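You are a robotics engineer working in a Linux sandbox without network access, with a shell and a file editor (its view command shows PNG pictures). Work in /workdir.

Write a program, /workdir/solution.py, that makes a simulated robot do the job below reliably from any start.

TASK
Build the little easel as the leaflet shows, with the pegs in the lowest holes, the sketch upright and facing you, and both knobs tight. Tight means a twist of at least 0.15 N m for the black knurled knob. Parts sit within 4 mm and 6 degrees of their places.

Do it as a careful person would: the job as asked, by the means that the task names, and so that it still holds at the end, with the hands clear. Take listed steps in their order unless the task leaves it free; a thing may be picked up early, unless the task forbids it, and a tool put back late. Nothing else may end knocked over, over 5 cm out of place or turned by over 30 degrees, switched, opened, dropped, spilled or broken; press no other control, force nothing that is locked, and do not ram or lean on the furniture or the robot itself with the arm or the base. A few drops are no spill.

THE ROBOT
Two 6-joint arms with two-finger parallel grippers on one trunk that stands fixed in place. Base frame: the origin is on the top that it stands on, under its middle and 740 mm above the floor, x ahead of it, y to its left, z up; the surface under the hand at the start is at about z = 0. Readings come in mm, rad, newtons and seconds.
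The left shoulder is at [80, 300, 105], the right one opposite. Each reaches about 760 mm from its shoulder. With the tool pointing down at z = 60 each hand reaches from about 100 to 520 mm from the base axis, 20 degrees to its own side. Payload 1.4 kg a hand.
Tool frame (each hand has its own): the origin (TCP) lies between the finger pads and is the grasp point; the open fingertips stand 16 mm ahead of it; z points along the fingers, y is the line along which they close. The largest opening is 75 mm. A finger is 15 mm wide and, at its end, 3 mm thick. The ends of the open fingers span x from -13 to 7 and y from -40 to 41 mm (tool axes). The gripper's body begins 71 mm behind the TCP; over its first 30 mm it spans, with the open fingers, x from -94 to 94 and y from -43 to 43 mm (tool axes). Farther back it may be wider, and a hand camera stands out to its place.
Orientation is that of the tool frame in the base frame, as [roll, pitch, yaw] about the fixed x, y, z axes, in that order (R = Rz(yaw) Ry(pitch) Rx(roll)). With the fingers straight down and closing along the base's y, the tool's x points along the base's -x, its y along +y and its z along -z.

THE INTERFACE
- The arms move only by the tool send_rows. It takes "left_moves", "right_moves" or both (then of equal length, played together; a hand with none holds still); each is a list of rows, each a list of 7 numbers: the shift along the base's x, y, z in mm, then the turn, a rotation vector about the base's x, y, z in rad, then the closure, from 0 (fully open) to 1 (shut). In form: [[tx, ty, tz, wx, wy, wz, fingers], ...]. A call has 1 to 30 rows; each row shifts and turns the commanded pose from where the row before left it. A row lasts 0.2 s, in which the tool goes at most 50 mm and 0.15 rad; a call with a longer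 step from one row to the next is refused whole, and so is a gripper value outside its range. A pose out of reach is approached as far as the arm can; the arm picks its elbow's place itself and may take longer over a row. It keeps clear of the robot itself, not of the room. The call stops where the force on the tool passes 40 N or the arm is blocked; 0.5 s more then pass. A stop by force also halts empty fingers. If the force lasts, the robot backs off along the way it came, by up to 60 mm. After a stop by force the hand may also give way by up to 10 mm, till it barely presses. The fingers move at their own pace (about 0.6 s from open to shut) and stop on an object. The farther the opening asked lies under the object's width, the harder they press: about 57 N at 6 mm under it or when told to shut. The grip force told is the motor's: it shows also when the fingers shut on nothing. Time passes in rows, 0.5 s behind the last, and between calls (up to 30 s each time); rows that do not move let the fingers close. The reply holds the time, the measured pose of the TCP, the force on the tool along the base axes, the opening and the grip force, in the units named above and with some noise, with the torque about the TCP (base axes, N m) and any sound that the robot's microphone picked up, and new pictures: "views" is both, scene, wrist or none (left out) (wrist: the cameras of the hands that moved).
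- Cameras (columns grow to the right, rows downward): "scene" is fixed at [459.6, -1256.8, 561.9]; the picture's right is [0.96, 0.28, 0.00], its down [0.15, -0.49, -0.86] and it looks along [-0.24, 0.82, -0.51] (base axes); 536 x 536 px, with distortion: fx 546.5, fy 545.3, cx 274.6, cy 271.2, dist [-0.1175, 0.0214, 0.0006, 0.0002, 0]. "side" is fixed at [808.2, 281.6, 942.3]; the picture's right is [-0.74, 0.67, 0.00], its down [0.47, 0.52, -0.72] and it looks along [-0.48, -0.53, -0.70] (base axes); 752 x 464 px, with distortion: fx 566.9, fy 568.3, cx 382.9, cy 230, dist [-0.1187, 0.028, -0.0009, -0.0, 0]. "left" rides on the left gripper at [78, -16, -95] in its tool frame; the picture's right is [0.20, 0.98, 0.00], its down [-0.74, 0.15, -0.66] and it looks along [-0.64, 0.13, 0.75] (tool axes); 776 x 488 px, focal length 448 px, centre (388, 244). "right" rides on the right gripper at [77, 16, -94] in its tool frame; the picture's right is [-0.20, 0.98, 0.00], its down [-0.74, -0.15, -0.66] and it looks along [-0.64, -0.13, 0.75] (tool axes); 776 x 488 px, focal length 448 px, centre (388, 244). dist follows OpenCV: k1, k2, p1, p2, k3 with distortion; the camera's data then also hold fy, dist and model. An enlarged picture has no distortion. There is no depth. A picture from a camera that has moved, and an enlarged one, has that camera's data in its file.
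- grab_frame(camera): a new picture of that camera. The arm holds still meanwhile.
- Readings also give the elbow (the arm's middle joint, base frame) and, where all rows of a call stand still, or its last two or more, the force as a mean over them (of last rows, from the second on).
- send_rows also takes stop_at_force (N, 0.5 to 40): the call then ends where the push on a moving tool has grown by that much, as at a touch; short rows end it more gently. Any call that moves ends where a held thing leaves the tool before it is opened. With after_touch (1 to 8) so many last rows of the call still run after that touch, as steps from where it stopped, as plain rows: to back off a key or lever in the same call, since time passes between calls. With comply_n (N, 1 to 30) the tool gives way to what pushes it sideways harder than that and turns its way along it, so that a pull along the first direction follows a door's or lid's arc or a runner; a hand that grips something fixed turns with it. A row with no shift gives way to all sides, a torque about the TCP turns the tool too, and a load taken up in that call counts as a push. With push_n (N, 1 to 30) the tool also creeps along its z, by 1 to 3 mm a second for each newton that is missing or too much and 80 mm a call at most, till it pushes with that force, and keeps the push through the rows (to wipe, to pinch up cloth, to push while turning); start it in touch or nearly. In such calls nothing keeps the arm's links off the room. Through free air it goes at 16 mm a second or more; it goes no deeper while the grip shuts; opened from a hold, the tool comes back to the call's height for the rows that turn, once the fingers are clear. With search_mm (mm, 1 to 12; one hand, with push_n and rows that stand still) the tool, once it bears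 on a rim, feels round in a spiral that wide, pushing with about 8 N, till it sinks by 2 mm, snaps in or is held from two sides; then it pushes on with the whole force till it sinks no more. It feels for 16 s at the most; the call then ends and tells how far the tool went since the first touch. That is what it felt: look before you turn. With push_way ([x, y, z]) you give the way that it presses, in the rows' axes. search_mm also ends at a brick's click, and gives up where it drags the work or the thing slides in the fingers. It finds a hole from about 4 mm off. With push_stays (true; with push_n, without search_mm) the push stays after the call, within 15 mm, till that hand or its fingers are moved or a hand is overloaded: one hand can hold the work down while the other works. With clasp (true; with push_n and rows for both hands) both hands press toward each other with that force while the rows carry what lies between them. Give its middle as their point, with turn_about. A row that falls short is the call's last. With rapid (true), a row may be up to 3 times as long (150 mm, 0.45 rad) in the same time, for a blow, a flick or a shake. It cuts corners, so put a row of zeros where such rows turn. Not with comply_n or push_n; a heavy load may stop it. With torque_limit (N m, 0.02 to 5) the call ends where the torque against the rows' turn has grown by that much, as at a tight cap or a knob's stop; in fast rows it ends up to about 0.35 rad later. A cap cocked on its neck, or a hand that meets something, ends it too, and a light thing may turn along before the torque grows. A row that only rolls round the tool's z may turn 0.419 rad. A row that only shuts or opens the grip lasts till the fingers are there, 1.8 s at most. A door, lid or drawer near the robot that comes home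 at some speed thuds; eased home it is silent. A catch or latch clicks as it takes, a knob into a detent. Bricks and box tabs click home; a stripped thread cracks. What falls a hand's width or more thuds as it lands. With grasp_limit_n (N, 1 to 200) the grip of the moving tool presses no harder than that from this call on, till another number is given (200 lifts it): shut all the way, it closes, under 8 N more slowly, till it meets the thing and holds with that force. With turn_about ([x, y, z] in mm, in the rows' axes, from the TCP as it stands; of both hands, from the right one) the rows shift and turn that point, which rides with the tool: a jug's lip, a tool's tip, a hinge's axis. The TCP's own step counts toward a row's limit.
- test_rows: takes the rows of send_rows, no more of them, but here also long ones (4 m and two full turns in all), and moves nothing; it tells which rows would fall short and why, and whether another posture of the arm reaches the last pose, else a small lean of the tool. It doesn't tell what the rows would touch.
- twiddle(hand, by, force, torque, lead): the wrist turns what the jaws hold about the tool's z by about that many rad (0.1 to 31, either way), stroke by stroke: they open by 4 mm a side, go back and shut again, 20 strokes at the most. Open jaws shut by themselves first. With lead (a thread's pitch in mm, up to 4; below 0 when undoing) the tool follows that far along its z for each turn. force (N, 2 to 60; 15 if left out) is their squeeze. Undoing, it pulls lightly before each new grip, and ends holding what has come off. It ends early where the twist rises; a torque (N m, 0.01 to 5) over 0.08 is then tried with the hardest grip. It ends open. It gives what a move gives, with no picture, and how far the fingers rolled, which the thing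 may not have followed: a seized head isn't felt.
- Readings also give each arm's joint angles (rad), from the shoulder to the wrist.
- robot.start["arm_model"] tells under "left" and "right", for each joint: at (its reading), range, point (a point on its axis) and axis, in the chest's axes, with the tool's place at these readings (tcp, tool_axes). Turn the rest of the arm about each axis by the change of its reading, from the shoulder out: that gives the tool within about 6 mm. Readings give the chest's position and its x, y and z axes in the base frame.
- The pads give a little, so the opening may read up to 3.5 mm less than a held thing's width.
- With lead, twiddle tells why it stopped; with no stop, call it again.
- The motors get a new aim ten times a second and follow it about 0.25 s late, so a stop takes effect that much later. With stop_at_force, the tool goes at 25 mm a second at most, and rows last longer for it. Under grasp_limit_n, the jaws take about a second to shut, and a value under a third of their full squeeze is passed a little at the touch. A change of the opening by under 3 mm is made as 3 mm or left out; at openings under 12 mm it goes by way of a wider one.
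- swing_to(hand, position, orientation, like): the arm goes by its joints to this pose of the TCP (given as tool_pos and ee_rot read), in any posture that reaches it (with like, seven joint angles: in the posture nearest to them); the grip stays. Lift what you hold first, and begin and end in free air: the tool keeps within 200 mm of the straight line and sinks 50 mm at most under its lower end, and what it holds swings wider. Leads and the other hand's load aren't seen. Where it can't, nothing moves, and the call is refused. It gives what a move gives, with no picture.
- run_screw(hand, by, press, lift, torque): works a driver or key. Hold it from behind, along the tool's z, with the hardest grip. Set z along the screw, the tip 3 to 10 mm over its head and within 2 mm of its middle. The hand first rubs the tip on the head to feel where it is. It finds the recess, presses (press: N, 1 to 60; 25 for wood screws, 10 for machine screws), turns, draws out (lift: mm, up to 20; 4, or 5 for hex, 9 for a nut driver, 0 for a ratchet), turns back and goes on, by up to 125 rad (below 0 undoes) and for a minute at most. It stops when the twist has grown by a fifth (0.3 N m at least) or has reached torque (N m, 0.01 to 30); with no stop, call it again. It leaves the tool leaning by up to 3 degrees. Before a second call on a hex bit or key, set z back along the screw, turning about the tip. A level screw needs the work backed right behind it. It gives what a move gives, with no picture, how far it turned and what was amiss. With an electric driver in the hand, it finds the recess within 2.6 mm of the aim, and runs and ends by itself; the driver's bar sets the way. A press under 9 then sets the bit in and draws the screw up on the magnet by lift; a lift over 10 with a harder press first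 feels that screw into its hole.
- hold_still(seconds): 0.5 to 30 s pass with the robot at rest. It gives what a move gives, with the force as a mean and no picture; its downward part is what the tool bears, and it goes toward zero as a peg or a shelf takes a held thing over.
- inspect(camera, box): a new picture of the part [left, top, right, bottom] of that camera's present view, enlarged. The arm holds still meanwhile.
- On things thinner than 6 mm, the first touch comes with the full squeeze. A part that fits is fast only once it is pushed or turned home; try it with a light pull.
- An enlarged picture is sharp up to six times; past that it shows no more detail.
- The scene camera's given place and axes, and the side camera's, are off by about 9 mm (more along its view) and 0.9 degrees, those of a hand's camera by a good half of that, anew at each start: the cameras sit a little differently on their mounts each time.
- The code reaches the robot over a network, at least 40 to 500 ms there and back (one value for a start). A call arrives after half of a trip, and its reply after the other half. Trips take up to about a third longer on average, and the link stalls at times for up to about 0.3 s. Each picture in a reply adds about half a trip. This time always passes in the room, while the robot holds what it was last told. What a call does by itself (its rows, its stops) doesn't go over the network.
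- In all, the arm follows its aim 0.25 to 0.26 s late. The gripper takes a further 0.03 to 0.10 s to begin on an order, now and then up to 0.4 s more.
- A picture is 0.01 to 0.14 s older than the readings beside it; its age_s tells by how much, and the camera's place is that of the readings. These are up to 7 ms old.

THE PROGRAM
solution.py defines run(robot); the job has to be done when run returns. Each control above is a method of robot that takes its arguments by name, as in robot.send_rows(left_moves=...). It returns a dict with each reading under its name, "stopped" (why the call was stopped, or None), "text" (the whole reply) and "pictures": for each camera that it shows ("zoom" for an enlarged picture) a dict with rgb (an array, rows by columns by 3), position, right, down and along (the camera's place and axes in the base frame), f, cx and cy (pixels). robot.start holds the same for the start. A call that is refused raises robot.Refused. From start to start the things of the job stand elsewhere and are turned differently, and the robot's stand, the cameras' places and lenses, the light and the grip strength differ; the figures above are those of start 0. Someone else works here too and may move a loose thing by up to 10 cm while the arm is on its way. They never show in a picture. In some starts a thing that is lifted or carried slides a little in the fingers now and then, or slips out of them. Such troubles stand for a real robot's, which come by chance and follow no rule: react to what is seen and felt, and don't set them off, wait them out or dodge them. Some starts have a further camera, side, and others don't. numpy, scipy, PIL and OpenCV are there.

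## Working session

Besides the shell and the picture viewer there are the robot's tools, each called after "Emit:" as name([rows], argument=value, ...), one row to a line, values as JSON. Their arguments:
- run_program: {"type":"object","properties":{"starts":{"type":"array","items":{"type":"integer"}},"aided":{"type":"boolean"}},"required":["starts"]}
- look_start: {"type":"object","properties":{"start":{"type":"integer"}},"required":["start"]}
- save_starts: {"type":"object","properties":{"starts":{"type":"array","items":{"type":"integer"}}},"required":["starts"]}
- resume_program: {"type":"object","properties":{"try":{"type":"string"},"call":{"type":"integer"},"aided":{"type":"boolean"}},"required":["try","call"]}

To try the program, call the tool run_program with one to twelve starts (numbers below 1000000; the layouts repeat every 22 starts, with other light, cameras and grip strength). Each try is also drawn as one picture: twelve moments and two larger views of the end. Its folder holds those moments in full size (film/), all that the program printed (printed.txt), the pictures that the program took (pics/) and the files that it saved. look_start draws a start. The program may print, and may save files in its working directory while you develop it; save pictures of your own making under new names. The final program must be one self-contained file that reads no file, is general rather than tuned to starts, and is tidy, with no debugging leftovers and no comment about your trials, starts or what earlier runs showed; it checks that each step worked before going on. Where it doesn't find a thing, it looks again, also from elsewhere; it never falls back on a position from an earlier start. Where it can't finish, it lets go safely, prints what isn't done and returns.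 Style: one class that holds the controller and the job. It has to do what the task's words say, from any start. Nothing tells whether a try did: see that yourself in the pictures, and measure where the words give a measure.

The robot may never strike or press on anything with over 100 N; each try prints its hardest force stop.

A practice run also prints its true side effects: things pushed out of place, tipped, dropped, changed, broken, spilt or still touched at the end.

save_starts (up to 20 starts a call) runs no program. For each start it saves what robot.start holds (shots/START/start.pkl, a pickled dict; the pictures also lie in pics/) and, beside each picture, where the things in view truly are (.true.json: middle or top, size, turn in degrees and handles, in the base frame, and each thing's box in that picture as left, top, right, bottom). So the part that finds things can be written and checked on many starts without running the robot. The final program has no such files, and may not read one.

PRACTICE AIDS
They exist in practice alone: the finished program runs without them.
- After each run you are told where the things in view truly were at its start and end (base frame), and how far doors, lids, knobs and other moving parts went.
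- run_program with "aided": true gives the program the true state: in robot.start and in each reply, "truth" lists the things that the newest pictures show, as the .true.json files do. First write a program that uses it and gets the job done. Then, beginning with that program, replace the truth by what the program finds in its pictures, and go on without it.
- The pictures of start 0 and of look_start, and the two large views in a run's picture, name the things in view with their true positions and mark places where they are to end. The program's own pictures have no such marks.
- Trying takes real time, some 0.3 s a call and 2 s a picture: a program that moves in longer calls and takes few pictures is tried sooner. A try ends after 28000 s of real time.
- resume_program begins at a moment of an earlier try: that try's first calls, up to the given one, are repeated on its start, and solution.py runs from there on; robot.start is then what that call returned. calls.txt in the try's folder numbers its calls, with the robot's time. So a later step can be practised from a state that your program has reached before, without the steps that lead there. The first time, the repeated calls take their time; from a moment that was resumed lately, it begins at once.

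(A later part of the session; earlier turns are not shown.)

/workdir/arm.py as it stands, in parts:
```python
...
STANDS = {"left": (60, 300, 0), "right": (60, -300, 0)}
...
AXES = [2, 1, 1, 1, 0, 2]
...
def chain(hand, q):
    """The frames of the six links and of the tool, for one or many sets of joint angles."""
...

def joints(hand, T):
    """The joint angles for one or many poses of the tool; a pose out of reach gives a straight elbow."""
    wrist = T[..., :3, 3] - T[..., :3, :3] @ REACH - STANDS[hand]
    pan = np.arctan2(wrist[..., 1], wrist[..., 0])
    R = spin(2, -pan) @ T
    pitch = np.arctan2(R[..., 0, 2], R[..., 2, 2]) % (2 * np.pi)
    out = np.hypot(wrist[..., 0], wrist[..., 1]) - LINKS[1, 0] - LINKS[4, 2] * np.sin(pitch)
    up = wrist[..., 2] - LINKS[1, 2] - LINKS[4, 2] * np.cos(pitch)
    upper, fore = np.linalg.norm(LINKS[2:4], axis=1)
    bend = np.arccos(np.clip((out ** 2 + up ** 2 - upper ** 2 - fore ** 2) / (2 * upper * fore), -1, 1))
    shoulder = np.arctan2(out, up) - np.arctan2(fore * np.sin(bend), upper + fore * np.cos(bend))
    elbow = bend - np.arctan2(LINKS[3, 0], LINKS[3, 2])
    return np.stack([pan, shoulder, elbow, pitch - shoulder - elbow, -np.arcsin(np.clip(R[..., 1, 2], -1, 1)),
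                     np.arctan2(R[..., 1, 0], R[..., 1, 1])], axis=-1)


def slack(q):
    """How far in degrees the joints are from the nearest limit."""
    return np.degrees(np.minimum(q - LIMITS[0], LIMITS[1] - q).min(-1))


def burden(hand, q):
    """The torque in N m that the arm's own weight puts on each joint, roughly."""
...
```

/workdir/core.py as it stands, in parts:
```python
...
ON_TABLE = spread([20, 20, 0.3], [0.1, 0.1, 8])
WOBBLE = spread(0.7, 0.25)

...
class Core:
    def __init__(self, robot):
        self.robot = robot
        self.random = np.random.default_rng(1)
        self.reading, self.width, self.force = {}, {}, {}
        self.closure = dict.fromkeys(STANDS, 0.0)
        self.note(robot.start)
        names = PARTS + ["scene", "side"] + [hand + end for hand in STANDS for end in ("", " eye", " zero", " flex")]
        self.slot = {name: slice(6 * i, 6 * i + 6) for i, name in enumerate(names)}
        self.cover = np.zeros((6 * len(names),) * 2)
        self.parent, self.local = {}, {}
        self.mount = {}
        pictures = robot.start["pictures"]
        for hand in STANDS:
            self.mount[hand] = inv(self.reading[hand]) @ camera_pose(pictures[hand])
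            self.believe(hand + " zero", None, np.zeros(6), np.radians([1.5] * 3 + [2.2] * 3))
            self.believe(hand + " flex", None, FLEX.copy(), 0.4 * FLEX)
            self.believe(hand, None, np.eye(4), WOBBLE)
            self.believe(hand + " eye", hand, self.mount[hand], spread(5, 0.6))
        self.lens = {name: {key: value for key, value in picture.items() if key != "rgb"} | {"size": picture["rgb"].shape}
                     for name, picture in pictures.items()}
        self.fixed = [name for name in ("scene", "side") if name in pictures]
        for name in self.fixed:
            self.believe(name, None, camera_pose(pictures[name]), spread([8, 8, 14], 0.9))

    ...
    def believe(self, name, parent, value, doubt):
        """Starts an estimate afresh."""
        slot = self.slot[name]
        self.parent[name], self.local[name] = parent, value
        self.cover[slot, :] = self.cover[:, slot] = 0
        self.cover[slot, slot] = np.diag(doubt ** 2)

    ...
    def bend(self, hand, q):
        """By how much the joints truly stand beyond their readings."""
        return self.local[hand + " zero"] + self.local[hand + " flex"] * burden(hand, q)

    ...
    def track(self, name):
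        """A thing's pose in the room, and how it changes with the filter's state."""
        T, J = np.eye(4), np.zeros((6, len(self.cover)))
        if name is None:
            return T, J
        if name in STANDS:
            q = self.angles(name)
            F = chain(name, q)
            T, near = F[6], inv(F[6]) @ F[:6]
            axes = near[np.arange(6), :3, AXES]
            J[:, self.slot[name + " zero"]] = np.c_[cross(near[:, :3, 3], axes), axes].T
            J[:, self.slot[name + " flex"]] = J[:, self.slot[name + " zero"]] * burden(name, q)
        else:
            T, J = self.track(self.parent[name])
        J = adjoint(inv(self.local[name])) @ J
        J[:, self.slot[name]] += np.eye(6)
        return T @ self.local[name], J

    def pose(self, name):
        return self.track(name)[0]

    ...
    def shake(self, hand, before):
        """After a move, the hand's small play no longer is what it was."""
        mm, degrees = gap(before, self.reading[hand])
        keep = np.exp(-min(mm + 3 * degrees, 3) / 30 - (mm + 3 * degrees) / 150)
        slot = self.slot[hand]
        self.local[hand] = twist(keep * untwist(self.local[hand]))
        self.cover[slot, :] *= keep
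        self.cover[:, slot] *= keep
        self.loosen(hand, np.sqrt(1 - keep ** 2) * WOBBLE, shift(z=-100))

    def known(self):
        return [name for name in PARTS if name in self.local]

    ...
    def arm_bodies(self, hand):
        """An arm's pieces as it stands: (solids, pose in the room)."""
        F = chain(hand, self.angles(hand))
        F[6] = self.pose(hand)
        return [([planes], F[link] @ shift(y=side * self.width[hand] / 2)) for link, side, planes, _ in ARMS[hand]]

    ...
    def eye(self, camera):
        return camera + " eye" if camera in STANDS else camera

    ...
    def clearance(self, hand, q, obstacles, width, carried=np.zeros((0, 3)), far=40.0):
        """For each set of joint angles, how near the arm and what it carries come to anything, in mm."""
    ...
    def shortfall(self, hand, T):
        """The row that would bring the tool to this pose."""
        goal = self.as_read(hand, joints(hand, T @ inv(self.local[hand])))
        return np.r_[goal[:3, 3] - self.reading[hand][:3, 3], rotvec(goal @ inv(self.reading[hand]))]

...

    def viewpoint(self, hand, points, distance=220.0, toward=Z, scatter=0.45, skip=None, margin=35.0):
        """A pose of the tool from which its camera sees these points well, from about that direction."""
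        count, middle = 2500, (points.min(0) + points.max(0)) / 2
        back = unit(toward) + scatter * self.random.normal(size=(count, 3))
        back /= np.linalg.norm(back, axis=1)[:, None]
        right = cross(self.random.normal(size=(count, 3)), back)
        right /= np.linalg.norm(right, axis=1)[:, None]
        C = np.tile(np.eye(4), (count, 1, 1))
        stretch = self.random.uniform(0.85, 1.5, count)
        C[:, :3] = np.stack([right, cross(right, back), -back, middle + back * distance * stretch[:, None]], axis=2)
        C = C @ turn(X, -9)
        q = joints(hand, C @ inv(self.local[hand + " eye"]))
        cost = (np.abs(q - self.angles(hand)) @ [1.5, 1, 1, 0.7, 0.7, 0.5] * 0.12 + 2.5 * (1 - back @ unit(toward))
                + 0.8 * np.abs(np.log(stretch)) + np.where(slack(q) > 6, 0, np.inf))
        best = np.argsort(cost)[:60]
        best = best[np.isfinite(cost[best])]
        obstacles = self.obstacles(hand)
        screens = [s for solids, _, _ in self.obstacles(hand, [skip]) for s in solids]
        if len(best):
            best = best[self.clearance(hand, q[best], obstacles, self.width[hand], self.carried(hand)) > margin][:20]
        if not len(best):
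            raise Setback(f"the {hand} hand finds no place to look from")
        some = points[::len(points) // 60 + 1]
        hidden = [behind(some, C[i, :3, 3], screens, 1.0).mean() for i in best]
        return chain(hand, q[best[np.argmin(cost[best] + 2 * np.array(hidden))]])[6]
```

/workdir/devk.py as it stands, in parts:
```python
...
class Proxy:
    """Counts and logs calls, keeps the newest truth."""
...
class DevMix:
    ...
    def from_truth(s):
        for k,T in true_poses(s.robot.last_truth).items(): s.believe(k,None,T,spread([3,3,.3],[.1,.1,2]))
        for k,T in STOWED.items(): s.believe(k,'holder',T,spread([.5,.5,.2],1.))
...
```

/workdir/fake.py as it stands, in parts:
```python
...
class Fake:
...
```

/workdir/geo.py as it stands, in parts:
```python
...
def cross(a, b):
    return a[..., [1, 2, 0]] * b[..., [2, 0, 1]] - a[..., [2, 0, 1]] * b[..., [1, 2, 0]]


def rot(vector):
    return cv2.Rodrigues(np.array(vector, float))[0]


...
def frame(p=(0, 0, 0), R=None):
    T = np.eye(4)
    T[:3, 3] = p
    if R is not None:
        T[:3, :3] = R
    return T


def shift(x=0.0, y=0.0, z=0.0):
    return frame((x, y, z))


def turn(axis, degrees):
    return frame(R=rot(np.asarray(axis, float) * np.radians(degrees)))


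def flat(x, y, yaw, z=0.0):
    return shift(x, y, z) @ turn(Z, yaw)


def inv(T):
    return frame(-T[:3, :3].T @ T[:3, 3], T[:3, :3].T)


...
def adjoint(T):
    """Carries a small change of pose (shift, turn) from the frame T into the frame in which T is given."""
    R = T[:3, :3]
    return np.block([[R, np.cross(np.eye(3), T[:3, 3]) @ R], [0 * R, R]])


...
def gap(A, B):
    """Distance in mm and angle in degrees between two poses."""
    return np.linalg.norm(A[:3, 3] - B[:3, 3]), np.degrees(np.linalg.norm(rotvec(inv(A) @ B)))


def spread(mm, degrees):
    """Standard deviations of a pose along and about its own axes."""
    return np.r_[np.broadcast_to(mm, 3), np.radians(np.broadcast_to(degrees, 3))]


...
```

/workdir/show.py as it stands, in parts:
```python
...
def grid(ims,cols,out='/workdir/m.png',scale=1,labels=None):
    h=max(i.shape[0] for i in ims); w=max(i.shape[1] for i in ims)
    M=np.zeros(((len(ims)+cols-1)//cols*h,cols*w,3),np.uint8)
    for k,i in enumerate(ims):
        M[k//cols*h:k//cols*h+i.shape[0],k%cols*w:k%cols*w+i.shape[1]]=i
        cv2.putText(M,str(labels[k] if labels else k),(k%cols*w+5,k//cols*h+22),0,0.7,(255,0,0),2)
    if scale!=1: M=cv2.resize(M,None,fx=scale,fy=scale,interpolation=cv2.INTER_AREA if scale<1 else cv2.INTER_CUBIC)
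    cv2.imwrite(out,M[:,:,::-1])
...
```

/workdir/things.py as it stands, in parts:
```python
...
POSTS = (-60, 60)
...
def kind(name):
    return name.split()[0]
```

Emit:
run_program(starts=[0,5], aided=true)

```text
start 0: the program ran to its end; ended at 54 s after 22 calls; force stops 0; side effects: none; picture: runs/011_start0/film.png
truly, at the start (base frame, mm): easel plinth middle [273.0, -285.0, 14.0], turned 92.0 degrees; easel upright middle [326.0, -451.0, 9.0], turned 82.0 degrees; easel brace middle [240.0, -95.0, 31.0], turned 90.0 degrees; ledge peg middle [245.0, -8.0, 31.0], turned 90.0 degrees; easel upright middle [334.0, -513.0, 9.0], turned 88.0 degrees; easel brace middle [240.0, -50.0, 31.0], turned 90.0 degrees; ledge peg middle [245.0, 36.0, 31.0], turned 90.0 degrees; dust trough middle [409.0, -305.0, 8.0], turned 84.0 degrees; easel ledge middle [186.0, -681.0, 12.0], turned 86.0 degrees; cornfield sketch middle [180.0, -30.0, 56.0], turned 90.0 degrees; dark clamp bar middle [284.0, -648.0, 10.0], turned 88.0 degrees; easel top rail middle [376.0, -685.0, 7.0], turned 75.0 degrees; black knurled knob middle [374.0, -96.0, 8.0], turned 114.0 degrees; black knurled knob middle [312.0, -52.0, 8.0], turned 95.0 degrees
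truly, at the end (base frame, mm): easel plinth middle [273.0, -285.0, 14.0], turned 92.0 degrees; easel upright middle [326.0, -451.0, 9.0], turned 82.0 degrees; easel brace middle [240.0, -95.0, 31.0], turned 90.0 degrees; ledge peg middle [245.0, -8.0, 31.0], turned 90.0 degrees; easel upright middle [334.0, -513.0, 9.0], turned 88.0 degrees; easel brace middle [240.0, -50.0, 31.0], turned 90.0 degrees; ledge peg middle [245.0, 36.0, 31.0], turned 90.0 degrees; dust trough middle [409.0, -305.0, 8.0], turned 84.0 degrees; easel ledge middle [186.0, -681.0, 12.0], turned 86.0 degrees; cornfield sketch middle [180.0, -30.0, 56.0], turned 90.0 degrees; dark clamp bar middle [284.0, -648.0, 10.0], turned 88.0 degrees; easel top rail middle [376.0, -685.0, 7.0], turned 75.0 degrees; black knurled knob middle [374.0, -96.0, 8.0], turned 114.0 degrees; black knurled knob middle [312.0, -52.0, 8.0], turned 95.0 degrees; easel leaflet middle [17.0, -702.0, 133.0], turned 91.0 degrees
plinth err[-1.1 -0.5 -0. ] inplinth[ 7.6  0.5 14. ] yaw92.0 tilt0; sketch err[-3.6 -1.1 -0.1] inplinth[-75.7 258.9  55.9] yaw90.0 tilt0; upright 1 err[-0.5 -0.3  0.1] inplinth[  54.3 -167.4    9.1] yaw82.0 tilt90; trough err[-1.1 -0.   0. ] inplinth[142.7 -24.6   8.1] yaw84.0 tilt0; knob 1 err[-3.1  0.4  0. ] inplinth[115.7 185.5   8. ] yaw114.0 tilt0; ledge err[0. 0. 0.] inplinth[ -94.3 -391.9   12.2] yaw86.0 tilt0
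CK cal call 22 t 54 real 90

start 5: the program ran to its end; ended at 58 s after 22 calls; force stops 0; side effects: none; picture: runs/011_start5/film.png
truly, at the start (base frame, mm): easel plinth middle [241.0, -248.0, 14.0], turned 73.0 degrees; easel upright middle [313.0, -405.0, 9.0], turned 86.0 degrees; easel brace middle [290.0, -45.0, 31.0], turned 90.0 degrees; ledge peg middle [295.0, 42.0, 31.0], turned 90.0 degrees; easel upright middle [320.0, -460.0, 9.0], turned 89.0 degrees; easel brace middle [290.0, 0.0, 31.0], turned 90.0 degrees; ledge peg middle [295.0, 86.0, 31.0], turned 90.0 degrees; dust trough middle [456.0, -161.0, 8.0], turned 123.0 degrees; easel ledge middle [230.0, -586.0, 12.0], turned 96.0 degrees; cornfield sketch middle [230.0, 20.0, 56.0], turned 90.0 degrees; dark clamp bar middle [320.0, -619.0, 10.0], turned 87.0 degrees; easel top rail middle [419.0, -596.0, 7.0], turned 80.0 degrees; black knurled knob middle [418.0, -46.0, 8.0], turned 89.0 degrees; black knurled knob middle [403.0, 61.0, 8.0], turned 85.0 degrees
truly, at the end (base frame, mm): easel plinth middle [241.0, -248.0, 14.0], turned 73.0 degrees; easel upright middle [313.0, -405.0, 9.0], turned 86.0 degrees; easel brace middle [290.0, -45.0, 31.0], turned 90.0 degrees; ledge peg middle [295.0, 42.0, 31.0], turned 90.0 degrees; easel upright middle [320.0, -460.0, 9.0], turned 89.0 degrees; easel brace middle [290.0, 0.0, 31.0], turned 90.0 degrees; ledge peg middle [295.0, 86.0, 31.0], turned 90.0 degrees; dust trough middle [456.0, -161.0, 8.0], turned 123.0 degrees; easel ledge middle [230.0, -586.0, 12.0], turned 96.0 degrees; cornfield sketch middle [230.0, 20.0, 56.0], turned 90.0 degrees; dark clamp bar middle [320.0, -619.0, 10.0], turned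 87.0 degrees; easel top rail middle [419.0, -596.0, 7.0], turned 80.0 degrees; black knurled knob middle [418.0, -46.0, 8.0], turned 89.0 degrees; black knurled knob middle [403.0, 61.0, 8.0], turned 85.0 degrees; easel leaflet middle [56.0, -633.0, 133.0], turned 84.0 degrees
plinth err[ 1.  -0.7 -0. ] inplinth[ 5.4  0.4 14. ] yaw73.0 tilt0; sketch err[ 0.7 -0.6  0.1] inplinth[-81.3 254.2  55.9] yaw90.0 tilt0; upright 1 err[-0.3 -0.4  0.2] inplinth[ 119.  -129.7    9.2] yaw86.0 tilt90; trough err[ 0.3 -1.4  0.1] inplinth[186.8 144.8   8.1] yaw123.0 tilt0; knob 1 err[ 0.7 -0.7 -0.1] inplinth[117.7 244.3   8.1] yaw89.0 tilt0; ledge err[-0.1 -1.1 -0. ] inplinth[  90.8 -326.8   12.2] yaw96.0 tilt0
CK cal call 22 t 58 real 91
```

```bash
cd /workdir; grep -v 'n 0 odds' runs/011_start0/log.txt | sed -n '28,200p' | grep -E '^#|plinth|holder|^right|^left|peg 1|knob 1' | cut -c1-210; cat > ov.py <<'E'
import sys,glob,cv2
from show import grid
run=sys.argv[1]; a,b=int(sys.argv[2]),int(sys.argv[3]); cols=int(sys.argv[4]) if len(sys.argv)>4 else 3
fs=[f for f in sorted(glob.glob(f'/workdir/runs/{run}/ov/*.jpg')) if a<=int(f.split('/')[-1][:4])<=b]
if len(sys.argv)>5: fs=[f for f in fs if any(k in f.split('/')[-1] for k in sys.argv[5].split(','))]
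grid([cv2.imread(f)[:,:,::-1] for f in fs],cols,scale=min(1,1560/776/cols),labels=[f.split('/')[-1][:-4] for f in fs]); print(len(fs))
E
python3 ov.py 011_start0 0 99
```

```text
   see right plinth: share 1.00 n 170 odds 1.9 d [-12.1  -7.7  -9.2] [-2.8  1.5  2.6]
right [-0.92  0.2  -0.98  0.57 -3.42  0.62] [0.   0.07 0.1  0.54 0.39 0.55] [  6.15   0.06 -13.5 ] [0.62 0.76 0.45]
#5 t12 r 7r [-4.1 37.   7.9] [-20.6  -2.4   7.7] c0.00  -> [ 287.  -261.   137.3] F [ 3.1 -0.6  2.4] T [0.05 0.04 0.02] w 75.1 g 0.0 
#6 grab_frame {'camera': 'right'}
   see right plinth: share 1.00 n 164 odds 3.0 d [2.2 2.4 1.4] [ 0.1 -0.3  0.2]
right [-1.35  0.18 -0.81  0.73 -3.44  0.29] [0.   0.07 0.1  0.6  0.36 0.55] [  6.18  -0.06 -13.4 ] [0.62 0.72 0.48]
#7 t18 r 17r [-53.1  -8.7  -5.6] [-7.7 -3.5 78.7] c0.00  -> [ 235.3 -269.3  131.1] F [ 0.4 -1.   0.8] T [ 0.03  0.05 -0.06] w 75.1 g 0.1 
#8 grab_frame {'camera': 'right'}
   see right plinth: share 1.00 n 199 odds 2.8 d [0.1 2.8 1.3] [0.2 0.1 0.3]
   see right knob 1: share 1.00 n 12 odds 0.2 d [-0.1  0.  -0.1] [-0.  0.  0.]
right [-1.52  0.12 -0.65  0.6  -3.42  0.15] [0.   0.06 0.1  0.59 0.34 0.55] [  6.14  -0.13 -13.35] [0.58 0.52 0.46]
#9 t22 r 12r [-14.5 -62.5  -0.9] [ 7.5 -5.1 52.4] c0.00  -> [ 220.8 -334.2  129.6] F [2.9 0.7 2. ] T [-0.08  0.04 -0.08] w 75.1 g 0.0 
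#10 grab_frame {'camera': 'right'}
   see right plinth: share 1.00 n 200 odds 1.5 d [-0.1  0.5  1. ] [ 0.1 -0.2 -0.2]
   see right holder: share 1.00 n 45 odds 0.3 d [ 0.1 -0.  -0.1] [ 0. -0. -0.]
   see right peg 1: share 1.00 n 6 odds 0.3 d [-0.1  0.   0. ] [-0. -0.  0.]
right [-1.47  0.29 -0.72  0.58 -3.36  0.15] [0.   0.06 0.11 0.56 0.33 0.55] [  5.89  -0.   -13.38] [0.51 0.43 0.45]
#11 t27 r 12r [ 48.  -19.8  -7.3] [-0.3 -1.4 53.9] c0.00  -> [ 269.  -352.9  122.2] F [-1.4 -0.9 -0.2] T [ 0.    0.   -0.05] w 75.1 g 0.0 
#12 grab_frame {'camera': 'right'}
   see right plinth: share 1.00 n 182 odds 1.5 d [-0.9  1.1  0.3] [0.2 0.  0.3]
   see right holder: share 1.00 n 19 odds 0.3 d [ 0.  -0.  -0.2] [-0. -0. -0.]
   see right peg 1: share 0.92 n 13 odds 0.2 d [-0.  -0.  -0.1] [ 0. -0.  0.]
   see right knob 1: share 0.88 n 34 odds 0.4 d [-0.1  0.  -0.1] [-0.  0.  0.]
right [-1.49  0.31 -0.72  0.54 -3.35  0.19] [0.   0.06 0.11 0.55 0.33 0.55] [  5.82   0.01 -13.43] [0.4  0.43 0.43]
#13 t34 l 19r [-106.  -295.3   21.2] [-22.8  58.5  62.7] c0.00  -> [293.2   3.4 135. ] F [ 5.7 -1.3 -0.3] T [ 0.08 -0.02 -0.06] w 75.1 g 0.0 
#14 grab_frame {'camera': 'left'}
   see left holder: share 0.99 n 71 odds 2.4 d [-2.6 -7.8 -9.5] [-1.2 -4.  -3.7]
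   see left peg 1: share 0.93 n 27 odds 0.9 d [-0.2  0.1  0.1] [-0.1 -0.3  0. ]
   see left knob 1: share 0.74 n 23 odds 1.0 d [-0.2 -0.4  0.5] [-0.  -0.1 -0.1]
left [ 2.17  0.9  -1.66  3.81  0.87 -2.08] [0.   0.07 0.09 0.54 0.4  0.55] [ 0.62 -2.05  2.27] [0.65 0.79 0.75]
#15 t38 l 13r [-43.   36.   10.7] [-31.2 -31.1 -33.7] c0.00  -> [251.7  38.  146. ] F [ 4.8 -1.7  0.1] T [ 0.12 -0.05  0.  ] w 75.1 g 0.0 
#16 grab_frame {'camera': 'left'}
   see left holder: share 1.00 n 56 odds 2.2 d [ 2.8 -0.1  0.4] [-0.2 -0.3  0.5]
   see left plinth: share 0.99 n 88 odds 1.0 d [0.5 0.1 0.7] [-0.1 -0.2  0.1]
   see left peg 1: share 0.88 n 24 odds 0.5 d [-0.1 -0.1  0.1] [ 0. -0.  0.]
left [ 1.96  1.26 -2.18  4.29  0.58 -2.13] [0.   0.07 0.09 0.53 0.4  0.55] [ 0.34 -1.64  2.24] [0.7  0.59 0.65]
#17 t43 l 11r [-43.3  23.8 -19.8] [-14.  -21.4  -5.7] c0.00  -> [206.9  61.9 127.5] F [ 5.  -0.7  0.3] T [ 0.08 -0.03  0.01] w 75.1 g 0.1 
#18 grab_frame {'camera': 'left'}
   see left holder: share 1.00 n 72 odds 2.4 d [ 2.7 -1.1  1.2] [ 0.  -0.4  0.3]
   see left plinth: share 0.95 n 116 odds 2.0 d [ 0.1  0.2 -1.6] [ 0.3 -0.1  0. ]
   see left peg 1: share 1.00 n 27 odds 0.6 d [ 0.1 -0.1  0.1] [ 0. -0. -0.]
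   see left knob 1: share 0.67 n 6 odds 0.4 d [ 0.   0.1 -0.1] [-0.  0.  0.]
left [ 1.96  1.21 -1.55  3.95  0.84 -2.14] [0.   0.05 0.1  0.59 0.4  0.55] [ 0.61 -1.51  2.14] [0.65 0.48 0.51]
#19 t49 l 13r [-27.1 -87.5  69.9] [29.7 -5.2 13.2] c0.00  -> [178.  -27.4 201.3] F [-3.6  3.4 -4. ] T [-0.09  0.02 -0.06] w 75.1 g 0.1 
#20 grab_frame {'camera': 'left'}
   see left holder: share 0.86 n 84 odds 1.3 d [ 0.9 -1.   0.6] [-0.1 -0.2 -0.3]
   see left plinth: share 0.99 n 84 odds 2.3 d [-0.7 -0.  -1.8] [ 0.2  0.1 -0.1]
   see left peg 1: share 0.92 n 25 odds 0.8 d [0.2 0.  0.2] [ 0.  0. -0.]
left [ 1.79  0.88 -1.34  3.72  0.8  -2.6 ] [0.   0.06 0.11 0.71 0.39 0.55] [ 0.69 -1.44  2.2 ] [0.72 0.61 0.47]
#21 t54 l 12r [ 84.  -21.8 -36.9] [12.  29.8 36.6] c0.00  -> [264.4 -47.9 162.6] F [-6.2  4.7 -3.2] T [ 0.04 -0.12 -0.02] w 75.1 g 0.0 
#22 grab_frame {'camera': 'left'}
   see left holder: share 0.99 n 75 odds 0.9 d [ 1.1  0.4 -0.3] [ 0.1 -0.1  0.1]
   see left peg 1: share 0.83 n 24 odds 0.6 d [-0.1  0.1  0.1] [-0.1 -0.   0. ]
   see left knob 1: share 0.74 n 31 odds 0.4 d [ 0.   0.1 -0.2] [0. 0. 0.]
left [ 1.75  0.91 -1.35  3.71  0.83 -2.58] [0.   0.05 0.11 0.7  0.4  0.55] [ 0.7  -1.45  2.2 ] [0.55 0.6  0.51]
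== plinth err[-1.1 -0.5 -0. ] inplinth[ 7.6  0.5 14. ] yaw92.0 tilt0; sketch err[-3.6 -1.1 -0.1] inplinth[-75.7 258.9  55.9] yaw90.0 tilt0; upright 1 err[-0.5 -0.3  0.1] inplinth[  54.3 -167.4    9.1] yaw82.0 t
12
```

View /workdir/m.png

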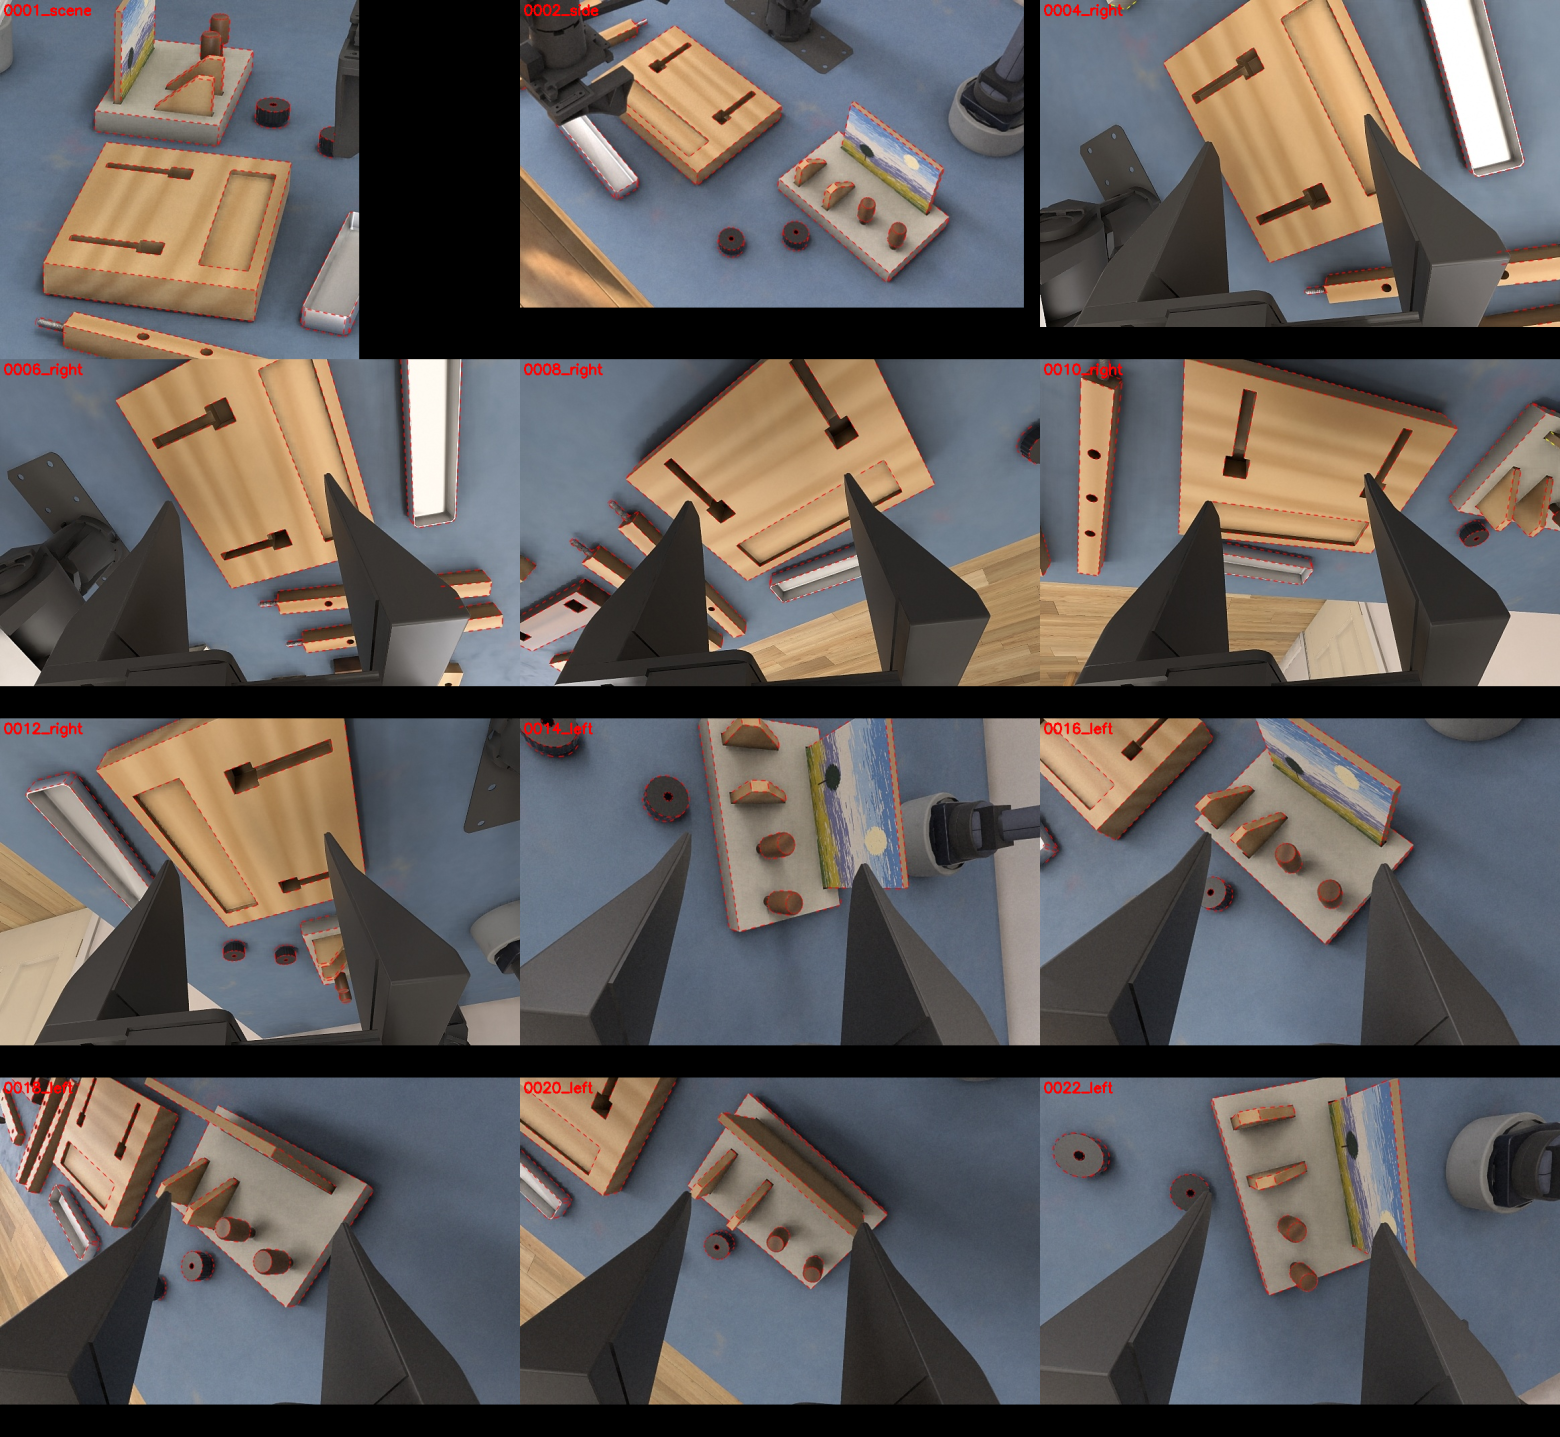

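```bash
cd /workdir
python3 - <<'E'
s=open('core.py').read()
s=s.replace('WOBBLE = spread(0.7, 0.25)','PLAY = np.radians([0.22, 0.17, 0.2, 0.25, 0.25, 0.3])')
s=s.replace('for end in ("", " eye", " zero", " flex")]','for end in (" eye", " zero", " flex", " play")]')
s=s.replace('''self.believe(hand, None, np.eye(4), WOBBLE)''','''self.believe(hand + " play", None, np.zeros(6), PLAY)
            self.parent[hand] = None''')
s=s.replace('return self.local[hand + " zero"] + self.local[hand + " flex"] * burden(hand, q)','return self.local[hand + " zero"] + self.local[hand + " play"] + self.local[hand + " flex"] * burden(hand, q)')
a=s.index('        if name in STANDS:\n            q = self.angles(name)'); b=s.index('        J = adjoint(inv(self.local[name])) @ J')
s=s[:a]+'''        if name in STANDS:
            q = self.angles(name)
            F = chain(name, q)
            near = inv(F[6]) @ F[:6]
            axes = near[np.arange(6), :3, AXES]
            J[:, self.slot[name + " zero"]] = J[:, self.slot[name + " play"]] = np.c_[cross(near[:, :3, 3], axes), axes].T
            J[:, self.slot[name + " flex"]] = J[:, self.slot[name + " zero"]] * burden(name, q)
            return F[6], J
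        T, J = self.track(self.parent[name])
'''+s[b:]
a=s.index('        mm, degrees = gap(before, self.reading[hand])'); b=s.index('    def known(self)')
s=s[:a]+'''        turned = np.degrees(np.abs(joints(hand, before) - joints(hand, self.reading[hand])))
        keep = np.exp(-np.minimum(turned, 0.5) / 2 - turned / 20)
        slot = self.slot[hand + " play"]
        self.local[hand + " play"] = keep * self.local[hand + " play"]
        self.cover[slot, :] *= keep[:, None]
        self.cover[:, slot] *= keep
        self.cover[slot, slot] += np.diag((1 - keep ** 2) * PLAY ** 2)

'''+s[b:]
s=s.replace('''        F[6] = self.pose(hand)
''','')
s=s.replace('joints(hand, T @ inv(self.local[hand]))','joints(hand, T)')
s=s.replace('''    def viewpoint(''','''    def rate(self, hand, options, stations, most=40):
        """Ranks grasps (cost, the tool's pose on the part) by how well they suit all stations.

        A station is the part's pose, the fingers' opening and the obstacles there."""
        cost, G = np.array([option[0] for option in options]), np.array([option[1] for option in options])
        q = np.array([joints(hand, T @ G) for T, _, _ in stations])
        free = slack(q).min(0)
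        cost = cost + 0.12 * np.clip(14 - free, 0, None) + np.where(free > 3, 0, np.inf)
        order = np.argsort(cost)
        order, ranked = order[np.isfinite(cost[order])], []
        for first in range(0, min(len(order), 10 * most), most):
            index = order[first:first + most]
            room = np.full(len(index), np.inf)
            for angles, (_, width, obstacles) in zip(q, stations):
                room = np.minimum(room, self.clearance(hand, angles[index], obstacles, width, far=12.0))
                index, room = index[room > 1.5], room[room > 1.5]
                if not len(index):
                    break
            ranked += [(cost[i] + 5 / r, G[i]) for i, r in zip(index, room)]
            if len(ranked) >= most / 4:
                break
        return sorted(ranked, key=lambda item: item[0])

    def viewpoint(''')
open('core.py','w').write(s)
E
cat >> things.py <<'E'


def grasp(point, down, across, lean):
    """The tool's pose on a part. A lean above 0 lifts the camera, one below 0 lowers it."""
    z = rot(np.radians(lean) * across) @ down
    return frame(point, np.c_[cross(across, z), across, z])


def around(count):
    return [rot(Z * angle) @ X for angle in np.arange(count) * 2 * np.pi / count]


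def tipped(point, down, across, lean):
    """A grasp that has the middle of the fingertips at this point."""
    return grasp(point, down, across, lean) @ shift(1, 0, -16)


WIDTHS = {"trough": 34, "upright": 18, "brace": 8, "peg": 18, "ledge": 51, "sketch": 6, "clamp": 48, "rail": 26, "knob": 30}
GRASPS = {
    "trough": [(abs(y) / 30 + abs(lean) / 30, tipped((0, y, 8.5 + abs(lean) / 10), -Z, way * X, lean))
               for y in (0, -20, 20) for way in (1, -1) for lean in (0, -10, 10, -20)],
    "upright": [((z - 50) / 40 + abs(lean + 30) / 25, tipped(np.array([0, 0, z]) + 4.5 * down, down, way * cross(down, Z), lean))
                for z in (50, 65, 80, 100, 120) for down in around(4) for way in (1, -1)
                for lean in (-36, -30, -24, -16, -8, 0, 15, 30)],
    "brace": [(abs(x + 17) / 10 + abs(z - 19) / 10, tipped((x, 0, z), -Z, way * Y, lean))
              for x in (-11, -14, -17, -21) for z in (19, 23) for way in (1, -1) for lean in range(-65, 45, 5)],
    "peg": [(abs(lean) / 30, tipped((0, 0, 35 + abs(lean) / 10), -Z, across, lean) @ shift(-np.radians(lean) * 8))
            for across in around(24) for lean in (0, -15, 15, 30)],
    "sketch": [(abs(y) / 60 + abs(lean) / 90, tipped((0, y, 76), -Z, way * X, lean))
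               for y in range(-45, 46, 15) for way in (1, -1) for lean in range(-50, 31, 10)],
    "knob": [(abs(lean + 30) / 20, tipped((0, 0, 4.5), -Z, across, lean) @ shift(-np.radians(lean) * 4))
             for across in around(24) for lean in (-36, -30, -24)],
}
for name, x, z in (("ledge", 9.5, 5), ("clamp", 8, 5), ("rail", 0, 4.5)):
    GRASPS[name] = [(abs(y) / 25 + abs(lean) / 40, tipped((x, y, z), -Z, way * X, lean))
                    for y in (0, -10, 10, -20, 20) for way in (1, -1) for lean in range(-45, -10, 5)]
SEATS = {"trough": shift(55.9, 0, 22), "ledge": shift(z=82.5), "sketch": shift(19, 0, 99), "clamp": shift(z=194),
         "rail": shift(z=218)}
for number, y in enumerate(POSTS, 1):
    SEATS |= {f"upright {number}": shift(0, y, 8), f"brace {number}": shift(-9.5, y, 18),
              f"peg {number}": shift(-22, y, 73.5) @ turn(Y, 90), f"knob {number}": shift(0, y, 232)}
E
cat > t11.py <<'E'
from fake import *
class B(DevMix,Core): pass
os.chdir('/tmp/fk')
f=Fake(0); b=B(Proxy(f)); b.from_truth()
ORDER=['trough','upright 1','upright 2','brace 1','brace 2','peg 1','peg 2','ledge','sketch','clamp','rail','knob 1','knob 2']
def test(E):
    out=[]
    for i,n in enumerate(ORDER):
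        if n=='trough': continue
        k=kind(n); placed={'plinth':E}|{m:E@SEATS[m] for m in ORDER[:i]}
        res=''
        for h in ('right','left') if k in('peg','ledge') else ('right',):
            ob=b.obstacles(h,[n,'left','right'],placed); S=E@SEATS[n]; w=WIDTHS[k]; opts=GRASPS[k]
            up={'upright':35,'brace':25,'ledge':170,'sketch':22,'clamp':58,'rail':36,'knob':22}.get(k)
            st=[(shift(z=up)@S if up else S@shift(z=45),w,ob),(S,w+8,ob)]
            if k=='ledge' and h=='right': st[1]=(E@shift(z=190),w+8,ob)
            if k=='ledge' and h=='left':
                opts=[(abs(y)/50+abs(l)/30,tipped((14,y,12),-X,way*Z,l)) for y in(-35,35) for way in(1,-1) for l in range(-30,31,10)]; st=[(E@shift(z=190),40,ob),(S,34,ob),(S@shift(40),34,ob)]
            if k=='upright': opts=[o for o in opts if abs(o[1][1,1])>.9]
            r=b.rate(h,opts,st,20)
            res+=('%3.1f'%r[0][0] if r else ' - ')+'/'
        out.append(n[:2]+n[-1]+':'+res[:-1])
    return ' '.join(out)
for r in(250,290,330,370):
  for az in(0,20):
    for rel in(70,90,105):
        E=flat(60+r*np.cos(np.radians(az)),-300+r*np.sin(np.radians(az)),az+rel); print(r,az,rel,test(E),flush=True)
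E
timeout 500 python3 t11.py
```

```text
250 0 70 up1:0.8 up2:0.8 br1:1.0 br2:0.9 pe1: - /2.0 pe2: - /2.0 lee:1.4/1.2 skh:1.0 clp:1.4 ral:2.0 kn1:1.1 kn2:2.5
250 0 90 up1: -  up2: -  br1:1.4 br2:1.3 pe1: - /1.2 pe2: - /2.3 lee:1.4/1.2 skh:1.0 clp:1.4 ral:2.0 kn1:1.1 kn2:1.9
250 0 105 up1:1.4 up2:1.8 br1: -  br2: -  pe1: - /1.8 pe2: - /2.0 lee:1.4/1.5 skh:1.0 clp:1.4 ral:2.0 kn1:1.1 kn2:2.3
250 20 70 up1:0.8 up2:0.8 br1:1.0 br2:0.9 pe1: - /2.0 pe2: - /2.3 lee:1.4/1.6 skh:1.0 clp:1.4 ral:2.0 kn1:1.1 kn2:2.5
250 20 90 up1: -  up2: -  br1:1.4 br2:1.3 pe1: - /2.0 pe2: - / -  lee:1.4/4.1 skh:1.0 clp:1.4 ral:2.0 kn1:1.1 kn2:1.9
250 20 105 up1:2.8 up2: -  br1: -  br2: -  pe1: - /2.3 pe2: - /2.3 lee:1.4/ -  skh:1.0 clp:1.4 ral:2.0 kn1:1.1 kn2:2.3
290 0 70 up1:0.8 up2:0.8 br1:1.0 br2:0.9 pe1: - /2.0 pe2: - /1.8 lee:1.4/1.2 skh:1.0 clp:1.4 ral:2.0 kn1:1.1 kn2:1.9
290 0 90 up1: -  up2:2.1 br1:1.7 br2:1.2 pe1: - /1.3 pe2: - /2.0 lee:1.3/1.2 skh:0.9 clp:1.3 ral:1.8 kn1:1.1 kn2:1.3
290 0 105 up1:1.3 up2:1.3 br1: -  br2: -  pe1: - /1.3 pe2: - /2.0 lee:1.3/1.2 skh:1.0 clp:1.3 ral:1.8 kn1:1.1 kn2:1.7
290 20 70 up1:0.8 up2:0.8 br1:1.0 br2:0.9 pe1: - /1.8 pe2: - /2.0 lee:1.4/1.3 skh:1.0 clp:1.4 ral:2.0 kn1:1.1 kn2:1.9
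290 20 90 up1: -  up2:2.1 br1:1.7 br2:1.2 pe1: - /2.0 pe2: - / -  lee:1.3/2.6 skh:0.9 clp:1.3 ral:1.8 kn1:1.1 kn2:1.3
290 20 105 up1:1.3 up2:3.2 br1: -  br2: -  pe1: - /2.0 pe2: - / -  lee:1.3/4.3 skh:1.0 clp:1.3 ral:1.8 kn1:1.1 kn2:1.7
330 0 70 up1:0.8 up2:0.8 br1:1.0 br2:1.0 pe1: - /2.0 pe2: - /1.2 lee:1.3/1.2 skh:1.0 clp:1.3 ral:1.8 kn1:1.1 kn2:1.4
330 0 90 up1: -  up2: -  br1: -  br2:1.2 pe1: - /1.8 pe2: - /1.8 lee:1.3/1.2 skh:1.0 clp:1.3 ral:1.8 kn1:1.1 kn2:1.1
330 0 105 up1:1.3 up2:1.1 br1: -  br2: -  pe1: - /1.2 pe2: - /1.2 lee:1.3/1.2 skh:1.0 clp:1.3 ral:1.8 kn1:1.1 kn2:1.2
330 20 70 up1:0.8 up2:0.8 br1:1.0 br2:1.0 pe1: - /1.2 pe2: - /2.0 lee:1.3/1.2 skh:1.0 clp:1.3 ral:1.8 kn1:1.1 kn2:1.4
330 20 90 up1: -  up2: -  br1: -  br2:1.2 pe1: - /1.8 pe2: - /2.3 lee:1.3/1.7 skh:1.0 clp:1.3 ral:1.8 kn1:1.1 kn2:1.1
330 20 105 up1:1.3 up2:1.4 br1: -  br2: -  pe1: - /2.0 pe2: - / -  lee:1.3/2.7 skh:1.0 clp:1.3 ral:1.8 kn1:1.1 kn2:1.2
370 0 70 up1:0.8 up2:0.8 br1:1.0 br2:1.0 pe1: - /2.0 pe2: - /1.8 lee:1.3/1.5 skh:1.0 clp:1.3 ral:1.8 kn1:1.2 kn2:1.2
370 0 90 up1: -  up2: -  br1: -  br2:1.4 pe1: - /2.0 pe2: - /1.2 lee:1.3/1.2 skh:1.0 clp:1.3 ral:1.8 kn1:1.1 kn2:1.1
370 0 105 up1:1.5 up2:1.1 br1: -  br2: -  pe1:4.7/1.8 pe2: - /1.2 lee:1.3/1.2 skh:1.0 clp:1.3 ral:1.8 kn1:1.1 kn2:1.1
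370 20 70 up1:0.8 up2:0.8 br1:1.0 br2:1.0 pe1: - /1.3 pe2: - /1.9 lee:1.3/1.2 skh:1.0 clp:1.3 ral:1.8 kn1:1.2 kn2:1.2
370 20 90 up1: -  up2: -  br1: -  br2:1.4 pe1: - /1.2 pe2: - /2.0 lee:1.3/1.4 skh:1.0 clp:1.3 ral:1.8 kn1:1.1 kn2:1.1
370 20 105 up1:1.5 up2:1.4 br1: -  br2: -  pe1: - /1.8 pe2: - /2.3 lee:1.3/1.8 skh:1.0 clp:1.3 ral:1.8 kn1:1.1 kn2:1.1
```

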